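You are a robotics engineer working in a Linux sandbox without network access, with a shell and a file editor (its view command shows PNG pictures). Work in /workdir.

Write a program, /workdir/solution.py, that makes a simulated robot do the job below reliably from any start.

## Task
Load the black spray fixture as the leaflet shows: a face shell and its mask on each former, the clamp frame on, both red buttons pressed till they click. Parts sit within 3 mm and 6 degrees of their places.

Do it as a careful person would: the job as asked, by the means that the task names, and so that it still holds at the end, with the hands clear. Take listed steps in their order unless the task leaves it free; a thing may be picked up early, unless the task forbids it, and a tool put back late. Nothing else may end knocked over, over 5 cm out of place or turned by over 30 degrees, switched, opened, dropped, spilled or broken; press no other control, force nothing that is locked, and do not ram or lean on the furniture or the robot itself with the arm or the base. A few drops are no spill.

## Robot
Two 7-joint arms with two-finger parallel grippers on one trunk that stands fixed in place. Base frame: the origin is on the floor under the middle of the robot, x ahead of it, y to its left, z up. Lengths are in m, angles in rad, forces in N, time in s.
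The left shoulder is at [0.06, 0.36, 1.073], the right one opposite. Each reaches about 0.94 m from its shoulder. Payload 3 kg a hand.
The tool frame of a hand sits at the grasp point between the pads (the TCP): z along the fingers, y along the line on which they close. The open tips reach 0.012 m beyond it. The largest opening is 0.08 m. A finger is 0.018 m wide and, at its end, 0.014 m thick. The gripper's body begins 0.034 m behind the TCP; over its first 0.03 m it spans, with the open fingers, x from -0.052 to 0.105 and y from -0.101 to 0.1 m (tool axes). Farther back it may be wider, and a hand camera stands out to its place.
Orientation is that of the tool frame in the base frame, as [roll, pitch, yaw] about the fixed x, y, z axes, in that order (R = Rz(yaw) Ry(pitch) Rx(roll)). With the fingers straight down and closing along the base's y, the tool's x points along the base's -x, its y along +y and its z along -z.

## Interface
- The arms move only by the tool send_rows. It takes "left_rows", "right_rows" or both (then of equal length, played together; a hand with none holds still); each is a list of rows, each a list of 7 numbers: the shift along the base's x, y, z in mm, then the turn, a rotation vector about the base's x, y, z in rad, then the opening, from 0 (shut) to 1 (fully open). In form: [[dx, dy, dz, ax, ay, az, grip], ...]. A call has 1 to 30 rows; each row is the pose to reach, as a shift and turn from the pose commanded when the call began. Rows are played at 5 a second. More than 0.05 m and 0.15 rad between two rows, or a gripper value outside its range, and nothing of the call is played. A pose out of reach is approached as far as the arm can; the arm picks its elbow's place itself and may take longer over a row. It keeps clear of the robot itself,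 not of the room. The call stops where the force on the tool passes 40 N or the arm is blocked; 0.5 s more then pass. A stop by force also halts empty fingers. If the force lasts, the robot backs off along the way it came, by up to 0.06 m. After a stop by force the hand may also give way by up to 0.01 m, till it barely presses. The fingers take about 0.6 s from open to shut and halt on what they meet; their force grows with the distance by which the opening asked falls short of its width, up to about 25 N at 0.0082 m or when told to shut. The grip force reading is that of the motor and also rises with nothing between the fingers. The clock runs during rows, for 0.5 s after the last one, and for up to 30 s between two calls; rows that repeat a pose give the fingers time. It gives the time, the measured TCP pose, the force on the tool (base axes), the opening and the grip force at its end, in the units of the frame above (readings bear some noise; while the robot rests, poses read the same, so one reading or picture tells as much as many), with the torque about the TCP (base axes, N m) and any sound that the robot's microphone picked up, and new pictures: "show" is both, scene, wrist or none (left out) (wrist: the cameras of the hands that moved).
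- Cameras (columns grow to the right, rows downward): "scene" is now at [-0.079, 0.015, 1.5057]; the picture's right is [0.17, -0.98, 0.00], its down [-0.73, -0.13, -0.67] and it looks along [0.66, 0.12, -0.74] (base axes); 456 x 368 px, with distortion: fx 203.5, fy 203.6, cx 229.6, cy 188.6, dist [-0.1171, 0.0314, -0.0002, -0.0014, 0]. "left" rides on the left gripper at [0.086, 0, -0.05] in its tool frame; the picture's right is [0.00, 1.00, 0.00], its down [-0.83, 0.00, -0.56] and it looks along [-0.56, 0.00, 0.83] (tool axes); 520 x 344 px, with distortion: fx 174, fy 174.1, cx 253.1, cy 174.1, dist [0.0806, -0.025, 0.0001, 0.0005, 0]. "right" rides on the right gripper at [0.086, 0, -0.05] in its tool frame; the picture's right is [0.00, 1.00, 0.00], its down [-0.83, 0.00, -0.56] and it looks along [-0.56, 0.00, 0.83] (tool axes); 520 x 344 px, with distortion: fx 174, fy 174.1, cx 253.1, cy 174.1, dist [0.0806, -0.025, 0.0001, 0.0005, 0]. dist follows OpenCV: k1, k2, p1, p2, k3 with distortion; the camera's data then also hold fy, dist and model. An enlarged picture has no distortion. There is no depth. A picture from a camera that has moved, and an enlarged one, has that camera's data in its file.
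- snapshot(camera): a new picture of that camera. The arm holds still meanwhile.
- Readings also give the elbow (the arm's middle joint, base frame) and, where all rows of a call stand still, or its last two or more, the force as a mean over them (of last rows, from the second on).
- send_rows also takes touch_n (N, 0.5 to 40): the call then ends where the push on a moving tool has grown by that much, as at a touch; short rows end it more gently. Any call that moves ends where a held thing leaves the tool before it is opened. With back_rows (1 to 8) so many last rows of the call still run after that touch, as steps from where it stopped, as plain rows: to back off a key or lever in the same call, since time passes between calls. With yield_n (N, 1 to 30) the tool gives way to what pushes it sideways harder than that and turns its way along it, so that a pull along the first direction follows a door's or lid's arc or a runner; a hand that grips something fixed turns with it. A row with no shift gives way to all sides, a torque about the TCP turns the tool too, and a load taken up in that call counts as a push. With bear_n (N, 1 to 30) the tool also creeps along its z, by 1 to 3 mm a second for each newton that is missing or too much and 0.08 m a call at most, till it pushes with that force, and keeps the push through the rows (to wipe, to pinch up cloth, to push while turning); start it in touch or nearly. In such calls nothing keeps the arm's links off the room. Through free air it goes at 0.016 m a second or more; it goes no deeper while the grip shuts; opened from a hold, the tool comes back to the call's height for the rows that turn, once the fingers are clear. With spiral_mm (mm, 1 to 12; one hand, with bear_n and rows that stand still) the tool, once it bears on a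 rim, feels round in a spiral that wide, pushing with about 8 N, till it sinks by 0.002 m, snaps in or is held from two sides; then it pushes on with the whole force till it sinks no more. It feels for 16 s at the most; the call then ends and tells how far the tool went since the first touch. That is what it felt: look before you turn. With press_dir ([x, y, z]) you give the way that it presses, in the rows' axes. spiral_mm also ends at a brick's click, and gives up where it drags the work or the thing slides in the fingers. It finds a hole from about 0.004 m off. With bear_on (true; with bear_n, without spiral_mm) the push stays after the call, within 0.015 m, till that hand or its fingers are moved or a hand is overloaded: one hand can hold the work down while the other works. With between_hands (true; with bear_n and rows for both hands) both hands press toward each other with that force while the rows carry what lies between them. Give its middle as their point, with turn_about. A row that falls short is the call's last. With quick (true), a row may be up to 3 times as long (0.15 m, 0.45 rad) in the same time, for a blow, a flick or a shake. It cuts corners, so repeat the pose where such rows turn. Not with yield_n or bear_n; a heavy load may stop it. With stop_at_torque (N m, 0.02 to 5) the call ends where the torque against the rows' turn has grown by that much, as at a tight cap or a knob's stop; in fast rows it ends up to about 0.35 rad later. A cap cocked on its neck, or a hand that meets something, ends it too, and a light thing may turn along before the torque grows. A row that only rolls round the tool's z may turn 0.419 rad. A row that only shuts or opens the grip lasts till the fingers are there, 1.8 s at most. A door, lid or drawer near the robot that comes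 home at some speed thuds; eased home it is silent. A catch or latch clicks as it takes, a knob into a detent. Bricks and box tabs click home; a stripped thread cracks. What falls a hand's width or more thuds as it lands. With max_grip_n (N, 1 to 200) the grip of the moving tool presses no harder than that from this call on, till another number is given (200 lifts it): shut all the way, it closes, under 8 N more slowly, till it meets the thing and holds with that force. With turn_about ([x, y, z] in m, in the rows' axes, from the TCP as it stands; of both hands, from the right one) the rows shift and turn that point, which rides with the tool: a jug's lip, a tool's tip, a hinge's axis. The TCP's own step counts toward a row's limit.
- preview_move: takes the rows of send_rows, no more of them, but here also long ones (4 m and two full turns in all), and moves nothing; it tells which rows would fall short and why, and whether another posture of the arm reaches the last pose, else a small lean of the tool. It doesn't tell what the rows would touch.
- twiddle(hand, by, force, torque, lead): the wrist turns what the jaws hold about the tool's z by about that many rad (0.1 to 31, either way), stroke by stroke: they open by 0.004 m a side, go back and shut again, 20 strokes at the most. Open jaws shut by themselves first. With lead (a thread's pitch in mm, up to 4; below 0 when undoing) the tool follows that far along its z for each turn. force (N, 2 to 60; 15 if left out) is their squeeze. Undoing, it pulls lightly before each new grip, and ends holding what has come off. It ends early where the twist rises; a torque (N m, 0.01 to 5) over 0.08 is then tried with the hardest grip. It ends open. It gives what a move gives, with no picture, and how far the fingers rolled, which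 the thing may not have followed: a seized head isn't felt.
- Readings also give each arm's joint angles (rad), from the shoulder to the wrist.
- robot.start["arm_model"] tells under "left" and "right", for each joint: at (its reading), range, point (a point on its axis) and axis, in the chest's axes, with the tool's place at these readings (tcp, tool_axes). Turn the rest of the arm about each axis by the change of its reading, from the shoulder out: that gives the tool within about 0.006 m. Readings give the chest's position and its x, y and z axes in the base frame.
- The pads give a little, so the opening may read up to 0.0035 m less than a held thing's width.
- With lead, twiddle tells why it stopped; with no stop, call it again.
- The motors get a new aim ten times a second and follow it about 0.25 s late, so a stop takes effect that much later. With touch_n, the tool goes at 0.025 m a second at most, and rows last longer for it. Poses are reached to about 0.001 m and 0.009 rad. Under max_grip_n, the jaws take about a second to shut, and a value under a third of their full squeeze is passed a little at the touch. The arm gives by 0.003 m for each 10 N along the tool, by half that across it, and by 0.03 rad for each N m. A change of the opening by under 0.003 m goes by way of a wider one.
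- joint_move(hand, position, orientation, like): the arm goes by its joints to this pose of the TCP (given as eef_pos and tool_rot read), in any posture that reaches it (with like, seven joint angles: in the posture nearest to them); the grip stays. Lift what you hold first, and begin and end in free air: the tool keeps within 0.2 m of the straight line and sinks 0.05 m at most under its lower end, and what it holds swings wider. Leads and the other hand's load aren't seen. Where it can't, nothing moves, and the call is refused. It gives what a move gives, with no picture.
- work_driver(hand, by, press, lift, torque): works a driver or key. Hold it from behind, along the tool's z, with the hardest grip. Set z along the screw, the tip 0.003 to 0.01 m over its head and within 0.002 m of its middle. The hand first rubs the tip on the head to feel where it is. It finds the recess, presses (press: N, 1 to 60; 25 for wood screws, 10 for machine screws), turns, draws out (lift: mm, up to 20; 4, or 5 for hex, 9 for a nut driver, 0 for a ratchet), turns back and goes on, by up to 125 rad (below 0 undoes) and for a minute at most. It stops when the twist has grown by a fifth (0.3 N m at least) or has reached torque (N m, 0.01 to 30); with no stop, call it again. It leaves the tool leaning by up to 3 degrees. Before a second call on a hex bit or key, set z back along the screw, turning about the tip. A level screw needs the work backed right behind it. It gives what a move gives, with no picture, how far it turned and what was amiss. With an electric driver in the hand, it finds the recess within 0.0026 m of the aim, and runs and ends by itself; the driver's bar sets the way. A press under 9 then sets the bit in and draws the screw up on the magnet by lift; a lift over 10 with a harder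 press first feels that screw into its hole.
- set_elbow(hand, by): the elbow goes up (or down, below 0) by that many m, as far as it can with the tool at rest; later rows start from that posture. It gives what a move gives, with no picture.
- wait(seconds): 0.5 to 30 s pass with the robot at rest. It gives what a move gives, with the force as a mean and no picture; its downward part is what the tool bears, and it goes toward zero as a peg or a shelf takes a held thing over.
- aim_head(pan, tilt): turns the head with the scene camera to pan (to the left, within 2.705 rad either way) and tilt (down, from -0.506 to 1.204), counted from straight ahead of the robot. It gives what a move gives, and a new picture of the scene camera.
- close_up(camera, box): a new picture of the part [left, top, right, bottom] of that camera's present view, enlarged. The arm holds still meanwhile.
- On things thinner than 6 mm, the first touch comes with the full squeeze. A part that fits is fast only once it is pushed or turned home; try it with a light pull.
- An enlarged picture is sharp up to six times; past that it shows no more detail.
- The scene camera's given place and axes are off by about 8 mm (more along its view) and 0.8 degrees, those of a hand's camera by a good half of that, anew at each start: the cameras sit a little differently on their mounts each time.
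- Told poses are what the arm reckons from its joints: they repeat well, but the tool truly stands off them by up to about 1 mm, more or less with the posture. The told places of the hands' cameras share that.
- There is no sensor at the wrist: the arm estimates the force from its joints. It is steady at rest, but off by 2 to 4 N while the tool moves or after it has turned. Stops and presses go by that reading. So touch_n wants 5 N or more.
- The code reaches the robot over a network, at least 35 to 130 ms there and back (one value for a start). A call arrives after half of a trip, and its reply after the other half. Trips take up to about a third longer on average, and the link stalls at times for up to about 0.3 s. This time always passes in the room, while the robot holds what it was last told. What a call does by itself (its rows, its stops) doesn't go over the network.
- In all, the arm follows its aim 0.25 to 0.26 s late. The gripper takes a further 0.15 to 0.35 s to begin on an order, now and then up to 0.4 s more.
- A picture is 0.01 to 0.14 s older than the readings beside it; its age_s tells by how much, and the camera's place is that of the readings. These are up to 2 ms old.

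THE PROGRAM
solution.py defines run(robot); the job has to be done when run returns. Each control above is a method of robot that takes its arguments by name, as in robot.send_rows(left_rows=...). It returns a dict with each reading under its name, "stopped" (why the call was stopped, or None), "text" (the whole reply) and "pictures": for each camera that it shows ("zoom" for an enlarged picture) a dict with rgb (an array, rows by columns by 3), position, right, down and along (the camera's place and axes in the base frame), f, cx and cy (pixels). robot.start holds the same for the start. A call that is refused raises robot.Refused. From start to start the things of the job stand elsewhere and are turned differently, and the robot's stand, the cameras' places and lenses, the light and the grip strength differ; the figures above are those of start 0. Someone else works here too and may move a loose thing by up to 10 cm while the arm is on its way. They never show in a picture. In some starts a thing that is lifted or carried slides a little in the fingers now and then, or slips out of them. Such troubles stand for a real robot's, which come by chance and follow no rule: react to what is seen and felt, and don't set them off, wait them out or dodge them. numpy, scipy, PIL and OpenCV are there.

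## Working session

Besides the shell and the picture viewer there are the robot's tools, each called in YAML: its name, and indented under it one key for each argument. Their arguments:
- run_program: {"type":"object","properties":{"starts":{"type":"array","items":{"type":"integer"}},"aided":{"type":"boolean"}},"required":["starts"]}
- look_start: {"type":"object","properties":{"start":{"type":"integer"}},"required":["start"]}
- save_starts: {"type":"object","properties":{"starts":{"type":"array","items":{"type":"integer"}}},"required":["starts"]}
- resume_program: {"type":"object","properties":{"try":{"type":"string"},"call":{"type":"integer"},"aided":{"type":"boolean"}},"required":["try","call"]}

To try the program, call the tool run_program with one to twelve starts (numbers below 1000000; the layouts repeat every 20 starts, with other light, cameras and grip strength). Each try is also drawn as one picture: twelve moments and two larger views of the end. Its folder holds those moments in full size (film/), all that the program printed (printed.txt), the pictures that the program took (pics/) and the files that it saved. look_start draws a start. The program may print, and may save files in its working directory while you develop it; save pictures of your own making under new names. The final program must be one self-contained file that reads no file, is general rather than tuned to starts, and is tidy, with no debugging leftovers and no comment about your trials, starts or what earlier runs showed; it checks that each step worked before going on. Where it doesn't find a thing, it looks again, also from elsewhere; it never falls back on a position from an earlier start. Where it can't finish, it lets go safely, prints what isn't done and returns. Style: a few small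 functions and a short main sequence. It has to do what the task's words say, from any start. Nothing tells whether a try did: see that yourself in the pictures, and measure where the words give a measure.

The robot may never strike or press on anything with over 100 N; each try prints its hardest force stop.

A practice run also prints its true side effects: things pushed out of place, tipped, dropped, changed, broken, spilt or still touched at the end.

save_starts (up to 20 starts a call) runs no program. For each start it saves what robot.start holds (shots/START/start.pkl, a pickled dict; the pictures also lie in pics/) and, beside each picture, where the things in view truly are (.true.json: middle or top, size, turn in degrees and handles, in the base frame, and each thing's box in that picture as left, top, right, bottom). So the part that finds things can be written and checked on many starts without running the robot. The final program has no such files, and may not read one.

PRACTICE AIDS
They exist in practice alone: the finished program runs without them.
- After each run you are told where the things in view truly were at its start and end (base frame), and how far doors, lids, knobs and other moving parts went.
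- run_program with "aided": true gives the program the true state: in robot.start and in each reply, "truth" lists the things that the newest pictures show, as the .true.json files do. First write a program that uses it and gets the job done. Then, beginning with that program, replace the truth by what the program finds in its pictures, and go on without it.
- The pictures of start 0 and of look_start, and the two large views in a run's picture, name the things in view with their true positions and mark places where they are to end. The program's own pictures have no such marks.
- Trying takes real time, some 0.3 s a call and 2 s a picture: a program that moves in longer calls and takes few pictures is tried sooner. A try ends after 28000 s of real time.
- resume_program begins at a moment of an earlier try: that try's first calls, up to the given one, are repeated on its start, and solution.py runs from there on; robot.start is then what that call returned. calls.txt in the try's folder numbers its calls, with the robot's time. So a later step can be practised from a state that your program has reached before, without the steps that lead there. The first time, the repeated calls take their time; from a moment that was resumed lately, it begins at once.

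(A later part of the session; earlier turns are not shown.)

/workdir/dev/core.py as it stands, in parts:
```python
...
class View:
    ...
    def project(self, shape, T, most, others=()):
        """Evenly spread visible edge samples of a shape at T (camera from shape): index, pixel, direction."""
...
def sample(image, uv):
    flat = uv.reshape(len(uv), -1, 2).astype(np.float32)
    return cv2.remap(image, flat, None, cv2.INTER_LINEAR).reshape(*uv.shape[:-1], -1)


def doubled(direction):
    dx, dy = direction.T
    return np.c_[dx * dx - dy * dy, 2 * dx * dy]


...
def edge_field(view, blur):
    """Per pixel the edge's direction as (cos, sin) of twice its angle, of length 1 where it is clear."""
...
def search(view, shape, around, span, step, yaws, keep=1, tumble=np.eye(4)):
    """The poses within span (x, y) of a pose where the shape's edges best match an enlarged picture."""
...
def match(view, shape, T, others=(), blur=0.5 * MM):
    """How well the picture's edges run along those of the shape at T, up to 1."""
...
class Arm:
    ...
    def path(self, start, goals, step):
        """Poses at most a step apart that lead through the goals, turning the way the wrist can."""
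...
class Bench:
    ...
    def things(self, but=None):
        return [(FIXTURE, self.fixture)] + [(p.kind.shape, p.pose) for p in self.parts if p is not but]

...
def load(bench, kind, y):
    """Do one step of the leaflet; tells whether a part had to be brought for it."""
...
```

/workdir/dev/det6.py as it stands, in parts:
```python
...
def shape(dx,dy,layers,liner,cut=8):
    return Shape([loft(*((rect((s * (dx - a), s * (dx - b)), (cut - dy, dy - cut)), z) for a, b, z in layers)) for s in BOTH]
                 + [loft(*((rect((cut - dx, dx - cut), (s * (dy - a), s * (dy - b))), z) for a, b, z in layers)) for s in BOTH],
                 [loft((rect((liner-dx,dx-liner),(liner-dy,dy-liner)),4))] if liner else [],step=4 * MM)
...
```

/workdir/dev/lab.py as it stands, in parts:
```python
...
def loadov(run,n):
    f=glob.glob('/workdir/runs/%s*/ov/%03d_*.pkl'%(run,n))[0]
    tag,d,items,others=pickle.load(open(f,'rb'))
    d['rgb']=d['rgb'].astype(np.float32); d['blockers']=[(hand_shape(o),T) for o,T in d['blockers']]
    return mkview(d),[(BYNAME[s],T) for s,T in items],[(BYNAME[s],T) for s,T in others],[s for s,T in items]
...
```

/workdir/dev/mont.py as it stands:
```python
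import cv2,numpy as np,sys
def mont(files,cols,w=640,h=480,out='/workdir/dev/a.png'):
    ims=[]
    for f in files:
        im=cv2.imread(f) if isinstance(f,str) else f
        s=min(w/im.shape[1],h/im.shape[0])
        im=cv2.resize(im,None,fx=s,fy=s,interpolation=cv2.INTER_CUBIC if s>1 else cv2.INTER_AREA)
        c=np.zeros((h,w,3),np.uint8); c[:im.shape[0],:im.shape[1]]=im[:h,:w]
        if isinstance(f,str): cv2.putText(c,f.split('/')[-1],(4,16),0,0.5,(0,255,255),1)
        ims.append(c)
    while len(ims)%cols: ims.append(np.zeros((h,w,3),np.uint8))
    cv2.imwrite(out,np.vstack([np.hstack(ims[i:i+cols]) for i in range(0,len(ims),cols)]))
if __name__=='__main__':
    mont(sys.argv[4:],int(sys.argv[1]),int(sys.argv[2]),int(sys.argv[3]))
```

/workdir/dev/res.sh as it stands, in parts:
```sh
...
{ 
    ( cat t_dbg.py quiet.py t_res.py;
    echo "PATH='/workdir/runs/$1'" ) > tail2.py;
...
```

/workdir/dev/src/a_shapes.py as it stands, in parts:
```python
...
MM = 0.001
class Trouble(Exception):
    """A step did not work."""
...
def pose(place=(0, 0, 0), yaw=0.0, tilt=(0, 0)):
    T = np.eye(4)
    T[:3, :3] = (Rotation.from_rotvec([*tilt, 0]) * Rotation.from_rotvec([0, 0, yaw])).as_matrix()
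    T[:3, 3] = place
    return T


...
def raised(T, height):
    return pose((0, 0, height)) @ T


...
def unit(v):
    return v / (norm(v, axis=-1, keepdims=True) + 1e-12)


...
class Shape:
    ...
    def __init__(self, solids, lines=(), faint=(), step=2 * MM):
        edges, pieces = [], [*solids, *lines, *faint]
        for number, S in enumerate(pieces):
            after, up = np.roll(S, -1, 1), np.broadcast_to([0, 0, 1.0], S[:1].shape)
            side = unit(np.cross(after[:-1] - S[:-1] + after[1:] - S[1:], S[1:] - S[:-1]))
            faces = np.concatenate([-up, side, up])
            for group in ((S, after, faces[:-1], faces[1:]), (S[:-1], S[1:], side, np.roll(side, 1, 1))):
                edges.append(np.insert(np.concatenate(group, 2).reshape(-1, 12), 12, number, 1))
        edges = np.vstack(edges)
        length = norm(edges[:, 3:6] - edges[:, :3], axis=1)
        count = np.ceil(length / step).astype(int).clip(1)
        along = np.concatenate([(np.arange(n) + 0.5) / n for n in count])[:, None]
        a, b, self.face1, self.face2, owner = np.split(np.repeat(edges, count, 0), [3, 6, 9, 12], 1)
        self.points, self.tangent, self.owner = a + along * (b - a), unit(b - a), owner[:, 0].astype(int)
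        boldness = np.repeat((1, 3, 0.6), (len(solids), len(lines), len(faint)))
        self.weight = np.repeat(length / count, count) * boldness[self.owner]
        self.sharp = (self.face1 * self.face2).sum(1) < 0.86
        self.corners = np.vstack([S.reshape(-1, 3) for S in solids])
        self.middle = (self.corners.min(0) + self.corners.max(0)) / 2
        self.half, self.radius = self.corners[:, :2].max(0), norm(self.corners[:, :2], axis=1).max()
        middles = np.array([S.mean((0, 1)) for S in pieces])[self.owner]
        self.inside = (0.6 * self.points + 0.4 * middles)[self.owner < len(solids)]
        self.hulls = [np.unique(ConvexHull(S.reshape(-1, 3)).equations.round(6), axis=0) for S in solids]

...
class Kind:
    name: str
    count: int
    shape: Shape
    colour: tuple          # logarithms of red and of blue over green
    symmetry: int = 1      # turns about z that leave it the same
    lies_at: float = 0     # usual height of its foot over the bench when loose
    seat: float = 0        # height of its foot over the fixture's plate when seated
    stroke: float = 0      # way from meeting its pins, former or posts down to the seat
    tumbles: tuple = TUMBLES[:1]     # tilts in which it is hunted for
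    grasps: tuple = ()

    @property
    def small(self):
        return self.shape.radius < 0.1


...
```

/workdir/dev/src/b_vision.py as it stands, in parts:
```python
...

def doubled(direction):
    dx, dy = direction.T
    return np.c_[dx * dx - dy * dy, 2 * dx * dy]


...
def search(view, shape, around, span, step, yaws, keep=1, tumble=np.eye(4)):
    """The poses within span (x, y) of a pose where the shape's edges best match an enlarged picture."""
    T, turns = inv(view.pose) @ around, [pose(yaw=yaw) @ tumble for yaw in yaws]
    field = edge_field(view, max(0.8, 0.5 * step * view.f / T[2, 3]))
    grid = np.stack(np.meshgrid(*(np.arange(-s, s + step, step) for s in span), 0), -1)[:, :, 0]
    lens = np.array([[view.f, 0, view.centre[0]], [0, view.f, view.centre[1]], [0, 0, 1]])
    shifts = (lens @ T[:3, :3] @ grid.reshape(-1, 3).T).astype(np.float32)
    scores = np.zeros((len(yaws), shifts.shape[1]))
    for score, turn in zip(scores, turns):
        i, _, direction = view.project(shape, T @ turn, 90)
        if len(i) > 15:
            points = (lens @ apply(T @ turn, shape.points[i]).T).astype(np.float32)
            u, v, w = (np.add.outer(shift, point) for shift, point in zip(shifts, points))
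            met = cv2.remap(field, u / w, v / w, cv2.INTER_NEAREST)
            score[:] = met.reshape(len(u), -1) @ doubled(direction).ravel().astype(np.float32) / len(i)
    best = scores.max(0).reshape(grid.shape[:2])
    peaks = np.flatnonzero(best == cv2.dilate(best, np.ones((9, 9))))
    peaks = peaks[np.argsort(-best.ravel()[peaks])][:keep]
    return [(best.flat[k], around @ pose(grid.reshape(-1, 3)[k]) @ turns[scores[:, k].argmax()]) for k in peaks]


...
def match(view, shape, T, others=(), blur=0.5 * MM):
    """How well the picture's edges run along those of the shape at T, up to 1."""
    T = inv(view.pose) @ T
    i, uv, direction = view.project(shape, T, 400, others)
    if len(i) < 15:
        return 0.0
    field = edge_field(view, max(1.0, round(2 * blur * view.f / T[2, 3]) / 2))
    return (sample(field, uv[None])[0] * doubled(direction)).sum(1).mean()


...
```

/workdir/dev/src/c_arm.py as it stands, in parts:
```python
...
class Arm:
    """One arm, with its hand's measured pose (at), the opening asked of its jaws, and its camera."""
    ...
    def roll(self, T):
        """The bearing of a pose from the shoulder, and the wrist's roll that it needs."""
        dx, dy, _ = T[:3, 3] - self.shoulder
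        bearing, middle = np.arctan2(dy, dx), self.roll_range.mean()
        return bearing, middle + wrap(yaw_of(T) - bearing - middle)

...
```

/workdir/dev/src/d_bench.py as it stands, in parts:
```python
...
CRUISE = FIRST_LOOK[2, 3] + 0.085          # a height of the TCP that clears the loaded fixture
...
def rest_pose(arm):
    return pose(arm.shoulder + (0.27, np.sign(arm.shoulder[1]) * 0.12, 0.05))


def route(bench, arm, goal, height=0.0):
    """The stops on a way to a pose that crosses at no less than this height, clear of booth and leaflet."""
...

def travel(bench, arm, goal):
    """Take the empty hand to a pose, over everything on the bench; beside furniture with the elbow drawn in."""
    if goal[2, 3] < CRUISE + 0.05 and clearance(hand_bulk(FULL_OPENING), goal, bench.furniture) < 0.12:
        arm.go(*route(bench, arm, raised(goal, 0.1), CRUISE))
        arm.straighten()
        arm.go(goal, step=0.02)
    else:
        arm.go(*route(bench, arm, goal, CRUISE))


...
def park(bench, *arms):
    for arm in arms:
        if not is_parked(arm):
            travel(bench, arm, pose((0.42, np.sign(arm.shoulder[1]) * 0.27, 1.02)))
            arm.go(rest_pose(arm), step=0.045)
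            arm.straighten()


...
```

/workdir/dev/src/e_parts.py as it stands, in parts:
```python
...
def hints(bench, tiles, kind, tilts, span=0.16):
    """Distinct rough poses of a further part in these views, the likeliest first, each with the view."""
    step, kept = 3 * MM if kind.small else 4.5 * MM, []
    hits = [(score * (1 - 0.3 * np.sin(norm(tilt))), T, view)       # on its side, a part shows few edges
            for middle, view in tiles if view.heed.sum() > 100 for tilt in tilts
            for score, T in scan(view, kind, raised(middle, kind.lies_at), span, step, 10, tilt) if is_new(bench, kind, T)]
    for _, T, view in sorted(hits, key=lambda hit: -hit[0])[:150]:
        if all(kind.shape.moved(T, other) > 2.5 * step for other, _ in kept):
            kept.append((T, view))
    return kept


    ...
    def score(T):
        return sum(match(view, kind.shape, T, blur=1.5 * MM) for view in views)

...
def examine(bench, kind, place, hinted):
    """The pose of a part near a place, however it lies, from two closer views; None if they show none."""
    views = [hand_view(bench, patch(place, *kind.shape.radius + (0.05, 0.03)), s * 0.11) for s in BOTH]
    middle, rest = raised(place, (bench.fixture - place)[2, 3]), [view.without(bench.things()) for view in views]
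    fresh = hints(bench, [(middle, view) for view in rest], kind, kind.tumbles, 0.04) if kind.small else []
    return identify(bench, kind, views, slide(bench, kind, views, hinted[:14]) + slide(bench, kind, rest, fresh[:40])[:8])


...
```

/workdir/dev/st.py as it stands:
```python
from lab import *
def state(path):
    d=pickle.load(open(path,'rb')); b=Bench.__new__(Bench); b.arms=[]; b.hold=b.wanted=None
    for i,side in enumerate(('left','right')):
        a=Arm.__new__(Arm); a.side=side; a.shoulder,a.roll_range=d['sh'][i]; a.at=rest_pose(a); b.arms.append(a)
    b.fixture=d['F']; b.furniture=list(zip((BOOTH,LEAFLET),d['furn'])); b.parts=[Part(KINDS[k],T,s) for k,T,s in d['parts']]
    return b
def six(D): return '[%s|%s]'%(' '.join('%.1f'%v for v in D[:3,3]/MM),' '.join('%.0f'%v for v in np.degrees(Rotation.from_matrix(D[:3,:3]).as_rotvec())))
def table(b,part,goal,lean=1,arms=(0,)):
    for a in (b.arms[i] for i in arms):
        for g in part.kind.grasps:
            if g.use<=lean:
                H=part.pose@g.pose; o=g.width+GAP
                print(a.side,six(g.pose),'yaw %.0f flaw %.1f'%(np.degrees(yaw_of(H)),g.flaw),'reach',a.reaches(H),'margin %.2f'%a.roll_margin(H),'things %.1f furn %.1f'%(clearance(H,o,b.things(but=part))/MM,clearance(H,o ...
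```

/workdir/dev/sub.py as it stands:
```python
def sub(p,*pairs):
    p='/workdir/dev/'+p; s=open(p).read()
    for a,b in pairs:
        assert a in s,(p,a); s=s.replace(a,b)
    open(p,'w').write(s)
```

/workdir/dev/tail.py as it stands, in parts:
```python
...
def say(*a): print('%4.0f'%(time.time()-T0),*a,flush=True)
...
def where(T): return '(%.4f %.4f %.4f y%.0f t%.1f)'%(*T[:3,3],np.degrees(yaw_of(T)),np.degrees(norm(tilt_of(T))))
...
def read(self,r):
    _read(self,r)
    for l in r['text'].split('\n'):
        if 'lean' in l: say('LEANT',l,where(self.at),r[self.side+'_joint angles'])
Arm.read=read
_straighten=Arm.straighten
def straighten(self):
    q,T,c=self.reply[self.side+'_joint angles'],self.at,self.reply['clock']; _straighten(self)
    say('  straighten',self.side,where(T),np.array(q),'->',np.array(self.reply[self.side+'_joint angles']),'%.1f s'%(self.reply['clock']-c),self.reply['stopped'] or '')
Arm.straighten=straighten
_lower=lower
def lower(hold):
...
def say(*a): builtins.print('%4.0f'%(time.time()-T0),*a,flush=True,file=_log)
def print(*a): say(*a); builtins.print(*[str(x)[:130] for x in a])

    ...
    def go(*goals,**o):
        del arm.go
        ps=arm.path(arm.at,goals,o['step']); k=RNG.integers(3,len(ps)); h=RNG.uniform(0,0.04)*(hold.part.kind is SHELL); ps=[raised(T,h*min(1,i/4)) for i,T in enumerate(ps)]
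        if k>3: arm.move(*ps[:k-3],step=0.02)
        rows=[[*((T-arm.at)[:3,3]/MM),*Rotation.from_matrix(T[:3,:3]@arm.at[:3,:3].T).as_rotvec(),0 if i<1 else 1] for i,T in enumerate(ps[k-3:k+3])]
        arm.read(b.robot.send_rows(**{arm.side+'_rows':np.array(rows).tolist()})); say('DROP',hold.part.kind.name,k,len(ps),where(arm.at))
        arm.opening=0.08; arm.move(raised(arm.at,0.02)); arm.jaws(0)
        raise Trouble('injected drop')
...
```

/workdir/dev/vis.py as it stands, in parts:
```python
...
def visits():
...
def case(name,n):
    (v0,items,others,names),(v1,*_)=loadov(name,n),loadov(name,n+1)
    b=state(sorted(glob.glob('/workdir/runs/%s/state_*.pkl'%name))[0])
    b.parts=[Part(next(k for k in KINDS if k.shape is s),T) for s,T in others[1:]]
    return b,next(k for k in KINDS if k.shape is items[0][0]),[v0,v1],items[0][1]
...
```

```bash
cd /workdir/dev; cat > flips.py <<'E'
import glob,re,numpy as np,sys
rows=[]
for f in sorted(glob.glob('/workdir/runs/%s*/log.txt'%sys.argv[1])):
    for l in open(f):
        m=re.search(r'straighten (\w+) \((\S+) (\S+) (\S+) y(\S+) t(\S+)\) \[(.*?)\] -> \[(.*?)\] (\S+) s ?(.*)',l)
        if m:
            a,b=(np.array(m[k].split(),float) for k in (7,8)); rows.append((f.split('/')[3],m[1],float(m[2]),float(m[3]),float(m[4]),a,b,float(m[9]),m[10]))
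print(len(rows))
for park in (1,0):
    R=[r for r in rows if (r[4]>1.1)==park]; d=np.array([abs(r[5][2]-r[6][2]) for r in R])
    print('park' if park else 'other',len(R),np.histogram(d,[0,.1,.3,.6,1,1.5,2,4])[0])
    for r,x in zip(R,d):
        if x>1.0: print('  ',r[0],r[1],r[2:5],r[5],r[6],r[7],r[8][:30])
E
python3 flips.py 04; python3 - <<'E'
import pickle,glob
f=sorted(glob.glob('/workdir/shots/*/start.pkl'))[0]; d=pickle.load(open(f,'rb'))
for s in ('left','right'):
    m=d['arm_model'][s]
    for k in m: print(s,k,m[k])
E
```

```text
269
park 185 [44 74 57  6  1  0  3]
   041_start508 left (0.3299, 0.4798, 1.1232) [ 2.04  1.   -2.63  2.65  0.43  1.44 -0.86] [-0.41 -0.86 -0.    2.67 -0.01  1.33 -0.41] 6.5 
   041_start508 right (0.3299, -0.4794, 1.1237) [-2.47  1.27  2.42  2.61 -0.69  1.67  0.33] [-0.42 -0.86  0.    2.67  0.01  1.33 -0.42] 5.5 
   042_start134 left (0.3307, 0.4785, 1.1237) [ 0.79 -1.35 -0.76  2.59 -0.75  1.76  0.41] [-0.85 -0.91  0.34  2.66  0.27  1.38 -0.69] 4.1 
   042_start134 left (0.3297, 0.4806, 1.1221) [ 1.95  1.05 -2.57  2.64  0.49  1.48 -0.94] [-0.45 -0.86  0.02  2.68  0.02  1.32 -0.45] 6.0 
other 84 [10 14 36 21  2  0  1]
   042_start120 right (0.5915, -0.1874, 0.9491) [-0.16  0.21  0.59  2.2  -0.87  0.85 -0.39] [ 0.97  0.21 -0.57  2.23 -0.6   0.72 -0.56] 2.7 
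   042_start134 left (0.6105, 0.4512, 0.9464) [-1.11  0.35  1.02  2.15 -0.66  0.89  1.88] [ 0.05  0.19 -0.18  2.19 -0.23  0.76  1.59] 2.8 
   042_start134 left (0.6183, 0.4238, 0.947) [-2.23 -0.53  1.98  2.06  0.78  1.09  0.76] [-0.14  0.22 -0.02  2.11  0.27  0.88  1.1 ] 4.1 
left at [0.23998, 0.07854, 0.0857, 2.0176, -0.00524, 1.04179, 0.33336]
left range [[-2.86234, 2.86234], [-1.72788, 1.72788], [-2.86234, 2.86234], [0.10472, 3.03687], [-2.86234, 2.86234], [-0.57596, 3.12414], [-3.64774, 2.07694]]
left point [[0.06, 0.36, 0.0], [0.06, 0.36, 0.0], [0.0841, 0.3541, 0.315], [0.162, 0.3278, 0.3086], [0.5157, 0.2075, 0.1875], [0.5157, 0.2075, 0.1875], [0.5994, 0.1788, 0.0808]]
left axis [[0.0, 0.0, -1.0], [0.2377, 0.9713, 0.0], [-0.0762, 0.0186, -0.9969], [0.3198, 0.9475, -0.0067], [-0.8188, 0.2799, 0.5012], [0.3223, 0.9466, -0.0022], [-0.003, 0.0034, 1.0]]
left slides [False, False, False, False, False, False, False]
left tcp [0.5997, 0.1785, -0.0192]
left tool_axes [[-1.0, -0.0052, -0.003], [-0.0052, 1.0, -0.0034], [0.003, -0.0034, -1.0]]
right at [0.02601, -0.24557, 0.02199, 2.34642, 0.00576, 1.04196, 0.04363]
right range [[-2.86234, 2.86234], [-1.72788, 1.72788], [-2.86234, 2.86234], [0.10472, 3.03687], [-2.86234, 2.86234], [-0.57596, 3.12414], [-3.64774, 2.07694]]
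right point [[0.06, -0.36, 0.0], [0.06, -0.36, 0.0], [-0.0168, -0.362, 0.3065], [0.0631, -0.3581, 0.3266], [0.4357, -0.3411, 0.2036], [0.4357, -0.3411, 0.2036], [0.5235, -0.3372, 0.0965]]
right axis [[0.0, 0.0, 1.0], [-0.0261, 0.9997, 0.0], [-0.2431, -0.0063, 0.97], [-0.0474, 0.9989, -0.0054], [0.862, 0.0382, -0.5055], [-0.0445, 0.999, -0.0004], [-0.0012, -0.0004, -1.0]]
right slides [False, False, False, False, False, False, False]
right tcp [0.5234, -0.3372, -0.0035]
right tool_axes [[-1.0, -0.0008, 0.0012], [-0.0008, 1.0, -0.0004], [-0.0012, -0.0004, -1.0]]
```

```bash
cd /workdir/dev; ls /workdir/runs/042_start134/ /workdir/runs/042_start134/film; cat /workdir/runs/042_start134/printed.txt | tail; grep -n "joint_move" /workdir/runs/042_start134/calls.txt | tail -32 | cut -c1-250 | head -14; diff bak/src_037/c_arm.py src/c_arm.py;  diff bak/src_037/d_bench.py src/d_bench.py
```

```text
/workdir/runs/042_start134/:
calls.txt
film
film.png
log.txt
ov
pics
printed.txt
solution.py
state_1.pkl
state_10.pkl
state_11.pkl
state_12.pkl
state_13.pkl
state_14.pkl
state_15.pkl
state_16.pkl
state_17.pkl
state_2.pkl
state_3.pkl
state_4.pkl
state_5.pkl
state_6.pkl
state_7.pkl
state_8.pkl
state_9.pkl
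state_t12.pkl
state_t17.pkl
state_t5.pkl
state_t6.pkl
state_t7.pkl
state_t8.pkl
state_t9.pkl

/workdir/runs/042_start134/film:
00_0s.png
01_39s.png
02_61s.png
03_103s.png
04_151s.png
05_194s.png
06_277s.png
07_412s.png
08_620s.png
09_909s.png
10_1009s.png
11_1179s.png
Trouble: injected loss of sight
Trouble: injected loss of sight
Trouble: injected drop
Trouble: injected drop
Trouble: injected drop
Trouble: a steel mouth mask is not where it was
The fixture is loaded.
21:21 33.5 s joint_move
34:34 55.6 s joint_move
75:75 118.8 s joint_move
102:102 158.2 s joint_move
129:129 193.5 s joint_move
155:155 227.3 s joint_move
165:165 237.1 s joint_move
174:174 252.5 s joint_move
200:200 323.3 s joint_move
209:209 339.0 s joint_move
233:233 450.4 s joint_move
249:249 477.9 s joint_move
269:269 555.0 s joint_move
285:285 581.8 s joint_move
15c15,16
<         self.roll_range = np.sort(np.multiply(model["range"][6], np.sign(model["axis"][6][2])))
---
>         self.senses = np.sign(model["axis"])[[0, 6], 2]      # of the first and the last joint, about z
>         self.roll_range = np.sort(np.multiply(model["range"][6], self.senses[1]))
87,88c88,93
<     def raise_elbow(self):
<         self.read(self.robot.set_elbow(hand=self.side, by=0.2))
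---
>     def straighten(self):
>         """Swing the elbow into the upright plane through the hand, which stays where it is."""
>         position, orientation, like = (list(self.reply[self.side + k]) for k in ("_eef_pos", "_tool_rot", "_joint angles"))
>         first, last = (self.senses * self.roll(self.at)).tolist()
>         like[::2] = first, 0, 0, last
>         self.read(self.robot.joint_move(hand=self.side, position=position, orientation=orientation, like=like))
96,97c96,97
<     """Take the empty hand to a pose, over everything on the bench; beside furniture with the elbow up."""
<     if goal[2, 3] < CRUISE + 0.05 and clearance(hand_bulk(FULL_OPENING), goal, bench.furniture) < 0.07:
---
>     """Take the empty hand to a pose, over everything on the bench; beside furniture with the elbow drawn in."""
>     if goal[2, 3] < CRUISE + 0.05 and clearance(hand_bulk(FULL_OPENING), goal, bench.furniture) < 0.12:
99c99
<         arm.raise_elbow()
---
>         arm.straighten()
114c114
<             arm.raise_elbow()
---
>             arm.straighten()
```

```bash
cd /workdir/dev; cat > wk.py <<'E'
from vis import *
def both(view, shape, T, others=(), blur=0.5 * MM):
    T = inv(view.pose) @ T
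    i, uv, direction = view.project(shape, T, 400, others)
    if len(i) < 15: return 0,0,0
    field = edge_field(view, max(1.0, round(2 * blur * view.f / T[2, 3]) / 2))
    d=doubled(direction); a=(sample(field, uv[None])[0] * d).sum(1)
    w=1-d@unit(d.mean(0))
    return a.mean(), (a*w).sum()/w.sum(), norm(d.mean(0))
for name,n,ok,tilt,mid in visits():
    if ok:
        b,kind,views,T=case(name,n); r=np.array([both(v,kind.shape,T,b.things()) for v in views])
        if tilt>4 or r[:,1].mean()<0.7: print(name[:3]+name[9:],n,kind.name[:5],'t%.0f'%tilt,mid.round(2),'mean',r[:,0].round(2),'across',r[:,1].round(2),'aniso',r[:,2].round(2))
E
python3 wk.py
```

```text
02749 37 face  t166 [ 0.55 -0.11  0.77] mean [0.9  0.93] across [0.91 0.94] aniso [0.33 0.07]
02749 60 face  t163 [ 0.55 -0.11  0.77] mean [0.88 0.92] across [0.88 0.93] aniso [0.36 0.07]
02749 81 face  t156 [0.53 0.09 0.77] mean [0.96 0.92] across [0.94 0.88] aniso [0.18 0.34]
02749 134 face  t179 [0.45 0.03 0.76] mean [0.92 0.96] across [0.9  0.94] aniso [0.14 0.26]
02755 37 face  t30 [ 0.59 -0.09  0.77] mean [0.93 0.94] across [0.93 0.91] aniso [0.13 0.19]
02755 83 face  t156 [0.57 0.04 0.77] mean [0.89 0.96] across [0.9  0.96] aniso [0.05 0.25]
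02756 40 face  t167 [0.47 0.03 0.77] mean [0.93 0.96] across [0.93 0.94] aniso [0.22 0.27]
02757 34 face  t178 [ 0.5  -0.03  0.76] mean [0.93 0.95] across [0.91 0.95] aniso [0.27 0.09]
02757 58 face  t178 [ 0.46 -0.03  0.76] mean [0.94 0.96] across [0.93 0.96] aniso [0.24 0.16]
02757 94 face  t178 [0.51 0.05 0.76] mean [0.89 0.95] across [0.87 0.93] aniso [0.23 0.05]
02758 55 steel t10 [0.61 0.32 0.76] mean [0.77 0.84] across [0.73 0.79] aniso [0.06 0.07]
02758 74 steel t20 [0.54 0.01 0.78] mean [0.84 0.85] across [0.86 0.8 ] aniso [0.13 0.15]
02937 62 steel t0 [0.69 0.26 0.76] mean [0.71 0.68] across [0.69 0.63] aniso [0.06 0.08]
02937 85 clamp t11 [0.7  0.09 0.76] mean [0.86 0.85] across [0.74 0.68] aniso [0.61 0.6 ]
02944 42 face  t178 [ 0.51 -0.08  0.76] mean [0.89 0.95] across [0.9  0.94] aniso [0.27 0.07]
02944 82 steel t30 [0.61 0.12 0.79] mean [0.78 0.81] across [0.78 0.82] aniso [0.32 0.27]
02944 108 clamp t31 [0.6  0.1  0.81] mean [0.77 0.79] across [0.66 0.73] aniso [0.7  0.72]
02954 46 face  t151 [ 0.5  -0.08  0.76] mean [0.87 0.85] across [0.88 0.89] aniso [0.39 0.14]
02954 225 red b t88 [0.48 0.17 0.79] mean [0.7  0.63] across [0.74 0.69] aniso [0.26 0.21]
02955 84 clamp t8 [0.69 0.1  0.78] mean [0.76 0.79] across [0.63 0.66] aniso [0.64 0.56]
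02957 39 face  t162 [0.58 0.11 0.78] mean [0.91 0.94] across [0.92 0.92] aniso [0.22 0.21]
02957 71 face  t156 [ 0.56 -0.09  0.76] mean [0.9  0.88] across [0.9  0.87] aniso [0.33 0.14]
02958 85 clamp t1 [0.62 0.13 0.77] mean [0.84 0.81] across [0.74 0.65] aniso [0.57 0.58]
03054 11 red b t88 [0.48 0.17 0.79] mean [0.67 0.61] across [0.71 0.72] aniso [0.24 0.25]
031203 54 brass t10 [0.69 0.38 0.77] mean [0.83 0.87] across [0.82 0.85] aniso [0.08 0.09]
032203 42 face  t20 [ 0.57 -0.    0.78] mean [0.95 0.94] across [0.96 0.95] aniso [0.21 0.22]
032216 38 face  t14 [0.5  0.01 0.78] mean [0.97 0.95] across [0.97 0.93] aniso [0.27 0.18]
032308 48 face  t162 [ 0.63 -0.03  0.77] mean [0.92 0.87] across [0.92 0.82] aniso [0.26 0.1 ]
033414 42 face  t162 [0.46 0.02 0.77] mean [0.96 0.95] across [0.96 0.93] aniso [0.23 0.29]
033415 42 face  t5 [ 0.56 -0.2   0.76] mean [0.94 0.78] across [0.92 0.77] aniso [0.2 0.1]
033448 47 face  t18 [ 0.6  -0.14  0.77] mean [0.91 0.84] across [0.92 0.78] aniso [0.17 0.17]
03760 34 face  t18 [0.57 0.02 0.77] mean [0.97 0.94] across [0.96 0.95] aniso [0.12 0.15]
03760 100 brass t20 [0.75 0.38 0.77] mean [0.86 0.82] across [0.85 0.77] aniso [0.12 0.22]
03760 118 brass t20 [0.75 0.38 0.77] mean [0.85 0.81] across [0.85 0.76] aniso [0.16 0.22]
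03760 136 brass t20 [0.75 0.38 0.77] mean [0.86 0.83] across [0.86 0.8 ] aniso [0.13 0.22]
03760 162 steel t6 [0.49 0.17 0.77] mean [0.87 0.85] across [0.84 0.78] aniso [0.04 0.06]
03763 107 steel t7 [0.69 0.25 0.77] mean [0.84 0.81] across [0.78 0.79] aniso [0.09 0.08]
03763 123 steel t7 [0.69 0.25 0.77] mean [0.86 0.81] across [0.81 0.77] aniso [0.09 0.08]
03763 497 steel t29 [0.65 0.15 0.78] mean [0.81 0.85] across [0.77 0.8 ] aniso [0.22 0.22]
03763 518 clamp t1 [0.73 0.08 0.77] mean [0.85 0.83] across [0.71 0.67] aniso [0.63 0.62]
03765 99 brass t14 [0.63 0.26 0.76] mean [0.87 0.84] across [0.88 0.77] aniso [0.11 0.11]
03765 122 steel t8 [0.66 0.26 0.77] mean [0.83 0.8 ] across [0.83 0.74] aniso [0.1  0.12]
03768 142 clamp t0 [0.72 0.08 0.77] mean [0.83 0.83] across [0.65 0.64] aniso [0.64 0.63]
03771 51 face  t176 [ 0.51 -0.16  0.76] mean [0.67 0.81] across [0.69 0.74] aniso [0.25 0.18]
03771 94 face  t178 [0.35 0.04 0.76] mean [0.91 0.87] across [0.89 0.74] aniso [0.16 0.25]
03773 128 steel t22 [0.61 0.25 0.78] mean [0.79 0.75] across [0.81 0.67] aniso [0.15 0.2 ]
03773 164 steel t29 [0.51 0.05 0.79] mean [0.68 0.71] across [0.66 0.69] aniso [0.33 0.23]
03776 42 face  t17 [0.48 0.04 0.78] mean [0.96 0.97] across [0.96 0.95] aniso [0.11 0.12]
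03776 62 face  t17 [0.48 0.04 0.78] mean [0.96 0.95] across [0.96 0.93] aniso [0.11 0.12]
03776 122 face  t70 [ 0.48 -0.05  0.78] mean [0.96 0.89] across [0.97 0.85] aniso [0.06 0.57]
03776 151 brass t20 [0.57 0.35 0.77] mean [0.8  0.88] across [0.81 0.85] aniso [0.06 0.18]
03776 188 steel t30 [0.51 0.12 0.79] mean [0.73 0.8 ] across [0.68 0.8 ] aniso [0.34 0.22]
03776 204 steel t30 [0.51 0.12 0.79] mean [0.73 0.82] across [0.7  0.79] aniso [0.34 0.22]
042120 40 face  t88 [0.31 0.48 0.78] mean [0.79 0.76] across [-0.06  0.04] aniso [0.91 0.94]
042120 66 face  t16 [ 0.59 -0.09  0.76] mean [0.9  0.79] across [0.84 0.77] aniso [0.15 0.22]
042120 72 face  t70 [ 0.62 -0.22  0.77] mean [0.63 0.81] across [-0.03 -0.49] aniso [0.86 0.91]
042120 101 face  t74 [ 0.62 -0.19  0.77] mean [0.67 0.67] across [-0.24 -0.35] aniso [0.88 0.83]
042120 156 brass t21 [0.69 0.3  0.77] mean [0.87 0.89] across [0.82 0.87] aniso [0.16 0.19]
042120 174 brass t21 [0.69 0.3  0.77] mean [0.86 0.88] across [0.81 0.85] aniso [0.16 0.2 ]
042120 200 steel t30 [0.75 0.28 0.77] mean [0.86 0.78] across [0.87 0.69] aniso [0.2  0.28]
04283 44 face  t89 [0.31 0.29 0.78] mean [0.86 0.82] across [-0.02  0.08] aniso [0.91 0.92]
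04283 67 face  t88 [0.31 0.51 0.78] mean [0.75 0.66] across [ 0.15 -0.04] aniso [0.82 0.76]
04283 85 face  t89 [0.31 0.3  0.79] mean [0.85 0.82] across [0.03 0.22] aniso [0.9  0.91]
04283 103 face  t89 [0.31 0.51 0.77] mean [0.62 0.71] across [ 0.02 -0.17] aniso [0.77 0.86]
04283 123 face  t89 [0.31 0.51 0.77] mean [0.75 0.71] across [-0.04 -0.18] aniso [0.9  0.82]
04283 146 face  t89 [0.31 0.48 0.77] mean [0.8  0.82] across [ 0.02 -0.11] aniso [0.88 0.91]
04283 168 face  t89 [0.31 0.42 0.78] mean [0.8  0.81] across [ 0.07 -0.3 ] aniso [0.89 0.92]
04283 186 face  t89 [0.31 0.51 0.77] mean [0.74 0.74] across [0.14 0.  ] aniso [0.86 0.85]
04284 76 brass t141 [0.6  0.22 0.78] mean [0.82 0.69] across [0.83 0.63] aniso [0.25 0.37]
04284 96 brass t180 [ 0.4  -0.01  0.76] mean [0.87 0.84] across [0.79 0.9 ] aniso [0.25 0.22]
04284 150 steel t29 [0.62 0.12 0.79] mean [0.77 0.85] across [0.8  0.85] aniso [0.33 0.24]
04291 58 steel t31 [0.55 0.23 0.8 ] mean [0.75 0.86] across [0.69 0.82] aniso [0.39 0.26]
04291 122 clamp t14 [0.64 0.1  0.76] mean [0.83 0.83] across [0.69 0.64] aniso [0.61 0.61]
04296 34 face  t12 [0.47 0.12 0.78] mean [0.96 0.95] across [0.96 0.94] aniso [0.12 0.08]
04296 76 brass t14 [0.57 0.28 0.76] mean [0.91 0.86] across [0.91 0.8 ] aniso [0.17 0.14]
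04296 132 red b t88 [ 0.58 -0.13  0.76] mean [0.77 0.82] across [0.77 0.86] aniso [0.09 0.12]
```

```bash
cd /workdir/dev; cat > ed1.py <<'E'
from sub import sub
sub('src/a_shapes.py',
("""        middles = np.array([S.mean((0, 1)) for S in pieces])[self.owner]
""","""        self.small = self.radius < 0.1
        middles = np.array([S.mean((0, 1)) for S in pieces])[self.owner]
"""),
("""    grasps: tuple = ()

    @property
    def small(self):
        return self.shape.radius < 0.1
""","""    grasps: tuple = ()
"""))
sub('src/b_vision.py',
("""def doubled(direction):
    dx, dy = direction.T
    return np.c_[dx * dx - dy * dy, 2 * dx * dy]
""",'''def votes(shape, direction):
    """The edge field that samples with these directions expect, times their shares in a score.
    In a small shape the commonest direction counts less, so that no single straight line can match it."""
    dx, dy = direction.T
    doubled = np.c_[dx * dx - dy * dy, 2 * dx * dy]
    share = 1.001 - shape.small * doubled @ doubled.mean(0)
    return (doubled * share[:, None] / share.sum()).astype(np.float32)
'''),
("doubled(direction).ravel().astype(np.float32) / len(i)","votes(shape, direction).ravel()"),
("(sample(field, uv[None])[0] * doubled(direction)).sum(1).mean()","(sample(field, uv[None])[0] * votes(shape, direction)).sum()"))
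sub('src/e_parts.py',("3 * MM if kind.small else","3 * MM if kind.shape.small else"),("if kind.small else []","if kind.shape.small else []"))
sub('src/c_arm.py',
('''    def straighten(self):
        """Swing the elbow into the upright plane through the hand, which stays where it is."""
        position, orientation, like = (list(self.reply[self.side + k]) for k in ("_eef_pos", "_tool_rot", "_joint angles"))
        first, last = (self.senses * self.roll(self.at)).tolist()
        like[::2] = first, 0, 0, last
        self.read(self.robot.joint_move(hand=self.side, position=position, orientation=orientation, like=like))
''','''    def swing(self, goal):
        """Go to a pose by the joints, ending with the elbow in the upright plane through the hand."""
        first, last = (self.senses * self.roll(goal)).tolist()
        like = list(self.reply[self.side + "_joint angles"])
        like[::2] = first, 0, 0, last
        angles = Rotation.from_matrix(goal[:3, :3] * [-1, 1, -1]).as_euler("xyz")
        self.read(self.robot.joint_move(hand=self.side, position=goal[:3, 3].tolist(), orientation=angles.tolist(), like=like))
        if self.reply["stopped"]:
            raise Trouble(f"the {self.side} arm was stopped ({self.reply['stopped']})")
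'''))
sub('src/d_bench.py',
('''def travel(bench, arm, goal):
''','''def swing_to(bench, arm, goal):
    """Take the empty hand to a pose in free air with the elbow drawn in. That is done on the way, where the
    upper arm stands upright: there the shoulder can untwist without throwing the hand about."""
    hub = pose(arm.shoulder * (1, 0.7, 1) + (0.5, 0, -0.02))
    arm.go(*route(bench, arm, hub, CRUISE))
    arm.swing(hub @ pose(yaw=arm.roll(hub)[0] + np.clip(arm.roll(goal)[1], *arm.roll_range + (0.1, -0.1))))
    arm.swing(goal)


def travel(bench, arm, goal):
'''),
('''        arm.go(*route(bench, arm, raised(goal, 0.1), CRUISE))
        arm.straighten()
''','''        swing_to(bench, arm, raised(goal, 0.1))
'''),
('''            travel(bench, arm, pose((0.42, np.sign(arm.shoulder[1]) * 0.27, 1.02)))
            arm.go(rest_pose(arm), step=0.045)
            arm.straighten()
''','''            swing_to(bench, arm, rest_pose(arm))
'''))
sub('t_dbg.py',
('''_straighten=Arm.straighten
def straighten(self):
    q,T,c=self.reply[self.side+'_joint angles'],self.at,self.reply['clock']; _straighten(self)
    say('  straighten',self.side,where(T),np.array(q),'->',np.array(self.reply[self.side+'_joint angles']),'%.1f s'%(self.reply['clock']-c),self.reply['stopped'] or '')
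Arm.straighten=straighten
''','''_swing=Arm.swing
def swing(self,goal):
    q,T,c=self.reply[self.side+'_joint angles'],self.at,self.reply['clock']
    try: _swing(self,goal)
    finally: say('  straighten',self.side,where(goal),np.array(q),'->',np.array(self.reply[self.side+'_joint angles']),'%.1f s'%(self.reply['clock']-c),self.reply['stopped'] or '')
Arm.swing=swing
'''))
E
python3 ed1.py; cat quiet.py; cat build.sh; cat t_dbg.py quiet.py > tail.py; ./build.sh tail.py; cat hr.py hr2.py he.py | head -80; grep -h "fixture" /workdir/runs/038*/../../dev/truths.txt | cut -c1-100 | head -20
```

```text
import builtins
_log=open('log.txt','w')
def say(*a): builtins.print('%4.0f'%(time.time()-T0),*a,flush=True,file=_log)
def print(*a): say(*a); builtins.print(*[str(x)[:130] for x in a])
#!/bin/bash
# build.sh [tail]: core (+ a development tail) -> solution.py
cd /workdir/dev; cat src/[a-z]_*.py > core.py
if [ -n "$1" ]; then cat core.py "$1" > ../solution.py; else cp core.py ../solution.py; fi
python3 -m py_compile ../solution.py
from hb2 import *
class V: pass
def rk(kind,R,key,truth,Tk='T2'):
    H=[]
    for r in sorted(R,key=lambda r:-key(r)):
        v=V(); v.pose=r['eye']; H.append((r[Tk],v))
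    return rank(kind,H,truth)
rows=[]
for name,nl,kind,ns,truth,cam in cases():
    f='he/%s_%d.pkl'%(name,ns[0])
    if not os.path.exists(f): continue
    out=[]
    for R in pickle.load(open(f,'rb')):
        for i,r in enumerate(R): r['i']=i; r['side']=np.sqrt(max(0,1-r['T2'][2,2]**2))
        best=max([r['m'] for r in R if off(type('v',(),{'pose':r['eye']}),middle_of(kind,r['T2'])[:3,3],truth)<0.018],default=0)
        out+=[rk(kind,R[:150],lambda r:-r['i'],truth,'T'),
              rk(kind,R[:150],lambda r:r['m']*r['col']*r['new'],truth),
              rk(kind,R,lambda r:r['m']*r['col']*r['new'],truth),
              rk(kind,R,lambda r:r['m']*r['col']*r['new']*(1-.3*r['side']),truth),
              rk(kind,R,lambda r:r['found']*r['col']*r['new']*(1-.15*r['side']),truth),
              int(100*best)]
    rows.append(out); print('%-13s%4d %-6s %s'%(name,ns[0],kind.name[:5],cam),' '.join('%3d'%x for x in out[:6]),' | ',' '.join('%3d'%x for x in out[6:]))
rows=np.array(rows); print('top1',(rows==0).sum(0)); print('top5',(rows<5).sum(0)); print('top15',(rows<15).sum(0),len(rows))
from he import *
rows=[]
for name,nl,kind,ns,truth,cam in cases():
    A,B=pickle.load(open('hc/%s_%d.pkl'%(name,ns[0]),'rb')); b,tiles=tiles_of(name,nl,ns)
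    # as in review: the lost part is not listed
    b.parts=[p for p in b.parts if p.seated or p.kind is not kind or norm(middle_of(kind,p.pose)[:3,3]-truth)>0.03]
    out=[rank(kind,[h for h in coarse(kind,hits,tiles) if is_new(b,kind,h[0])],truth) for hits in (A,[h for h in B if norm(h[1])==0],B)]
    rows.append(out)
    if max(out)>0: print(name,ns[0],kind.name,cam,out)
rows=np.array(rows); print((rows==0).sum(0),(rows<5).sum(0),(rows.min(1)<5).sum(),len(rows))
import os,sys
os.environ['OMP_NUM_THREADS']=os.environ['OPENBLAS_NUM_THREADS']='1'
from hb2 import *
cv2.setNumThreads(1)
def coarse(kind,hits,tiles,n=150):
    step=3*MM if kind.shape.radius<0.1 else 4.5*MM; kept=[]
    for s,tilt,T,k in sorted(hits,key=lambda h:-h[0]*(1-0.3*np.sin(norm(h[1]))))[:n]:
        if all(kind.shape.moved(T,o)>2.5*step for o,_ in kept): kept.append((T,tiles[k][1]))
    return kept
def refine(b,kind,H):
    out=[]
    for T,v in H:
        T2,f=locate(kind.shape,[v],T,(4*MM,4*MM,0.25,0.2),(3,2,1.5,1,0.7))
        i,_,_=v.project(kind.shape,inv(v.pose)@T2,10000)
        out.append(dict(T=T,T2=T2,v=v,found=f,m=match(v,kind.shape,T2),mo=match(v,kind.shape,T2,b.things()),col=has_colour(v,kind,T2),new=is_new(b,kind,T2),len=kind.shape.weight[i].sum()))
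    return out
if __name__=='__main__':
  os.makedirs('he',exist_ok=True)
  for name,nl,kind,ns,truth,cam in cases()[::-1][int(sys.argv[1])::2]:
    f='hc/%s_%d.pkl'%(name,ns[0])
    if not os.path.exists(f) or os.path.exists('he'+f[2:]): continue
    A,B=pickle.load(open(f,'rb')); res=[]
    for mode,hits in enumerate((A,B)):
        b,tiles=tiles_of(name,nl,ns); t=time.time()
        if mode:
            for _,v in tiles: v.heed=np.ones((*v.rgb.shape[:2],1),np.float32)
        H=coarse(kind,hits,tiles,300); R=refine(b,kind,H)
        for r in R: r['k']=[v for _,v in tiles].index(r['v']); r['eye']=r.pop('v').pose
        res.append(R); print(name,ns[0],kind.name,mode,len(H),'%.0fs'%(time.time()-t),flush=True)
    pickle.dump(res,open('he'+f[2:],'wb'))
```

```bash
cd /workdir/dev; cat > oldnew.py <<'E'
from lab import *
import os
def old(view, shape, T, others=(), blur=0.5 * MM):
    s=shape.small; shape.small=False
    try: return match(view,shape,T,others,blur)
    finally: shape.small=s
rows={}
for run in sorted(glob.glob('/workdir/runs/04[12]*')+glob.glob('/workdir/runs/033*')):
    name=os.path.basename(run)
    for f in sorted(glob.glob(run+'/ov/*.pkl')):
        n,tag=os.path.basename(f)[:-4].split('_')
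        if tag not in ('spot','meas','insp'): continue
        v,items,others,names=loadov(name,int(n))
        for k,((s,T),nm) in enumerate(zip(items,names)):
            if s.small:
                o=[x for j,x in enumerate(items) if j!=k] if tag=='insp' else () if tag=='meas' else others
                a=(s,T,o,MM if tag=='insp' else .5*MM); rows.setdefault((tag,nm),[]).append((old(v,*a),match(v,*a)))
for k,r in sorted(rows.items()):
    r=np.array(r); g=r[r[:,0]>0.5]; print(k,len(r),len(g),'diff',np.percentile(g[:,1]-g[:,0],[0,5,50,95]).round(2),'lowest new',np.sort(g[:,1])[:4].round(2))
E
OMP_NUM_THREADS=1 python3 oldnew.py
```

```text
('insp', 'brass eye mask') 260 260 diff [-0.01 -0.01 -0.    0.01] lowest new [0.63 0.64 0.65 0.65]
('insp', 'face shell') 766 326 diff [-0.02 -0.02 -0.01 -0.01] lowest new [0.81 0.82 0.82 0.82]
('insp', 'red button') 60 60 diff [-0. -0.  0.  0.] lowest new [0.73 0.75 0.77 0.78]
('insp', 'steel mouth mask') 180 180 diff [-0.02 -0.02 -0.01 -0.  ] lowest new [0.52 0.52 0.53 0.53]
('meas', 'brass eye mask') 42 42 diff [-0.04 -0.03 -0.01 -0.  ] lowest new [0.68 0.71 0.71 0.72]
('meas', 'face shell') 83 83 diff [-0.03 -0.01 -0.    0.01] lowest new [0.68 0.68 0.68 0.72]
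('meas', 'red button') 42 42 diff [-0.02 -0.02 -0.01 -0.  ] lowest new [0.58 0.59 0.59 0.61]
('meas', 'steel mouth mask') 43 43 diff [-0.05 -0.04 -0.02  0.01] lowest new [0.63 0.65 0.66 0.67]
('spot', 'brass eye mask') 232 231 diff [-0.03 -0.02 -0.    0.  ] lowest new [0.66 0.67 0.67 0.74]
('spot', 'face shell') 374 363 diff [-0.45 -0.02 -0.    0.01] lowest new [0.26 0.28 0.32 0.46]
('spot', 'red button') 259 258 diff [-0. -0.  0.  0.] lowest new [0.73 0.83 0.84 0.84]
('spot', 'steel mouth mask') 252 249 diff [-0.03 -0.01 -0.    0.  ] lowest new [0.61 0.62 0.62 0.66]
```

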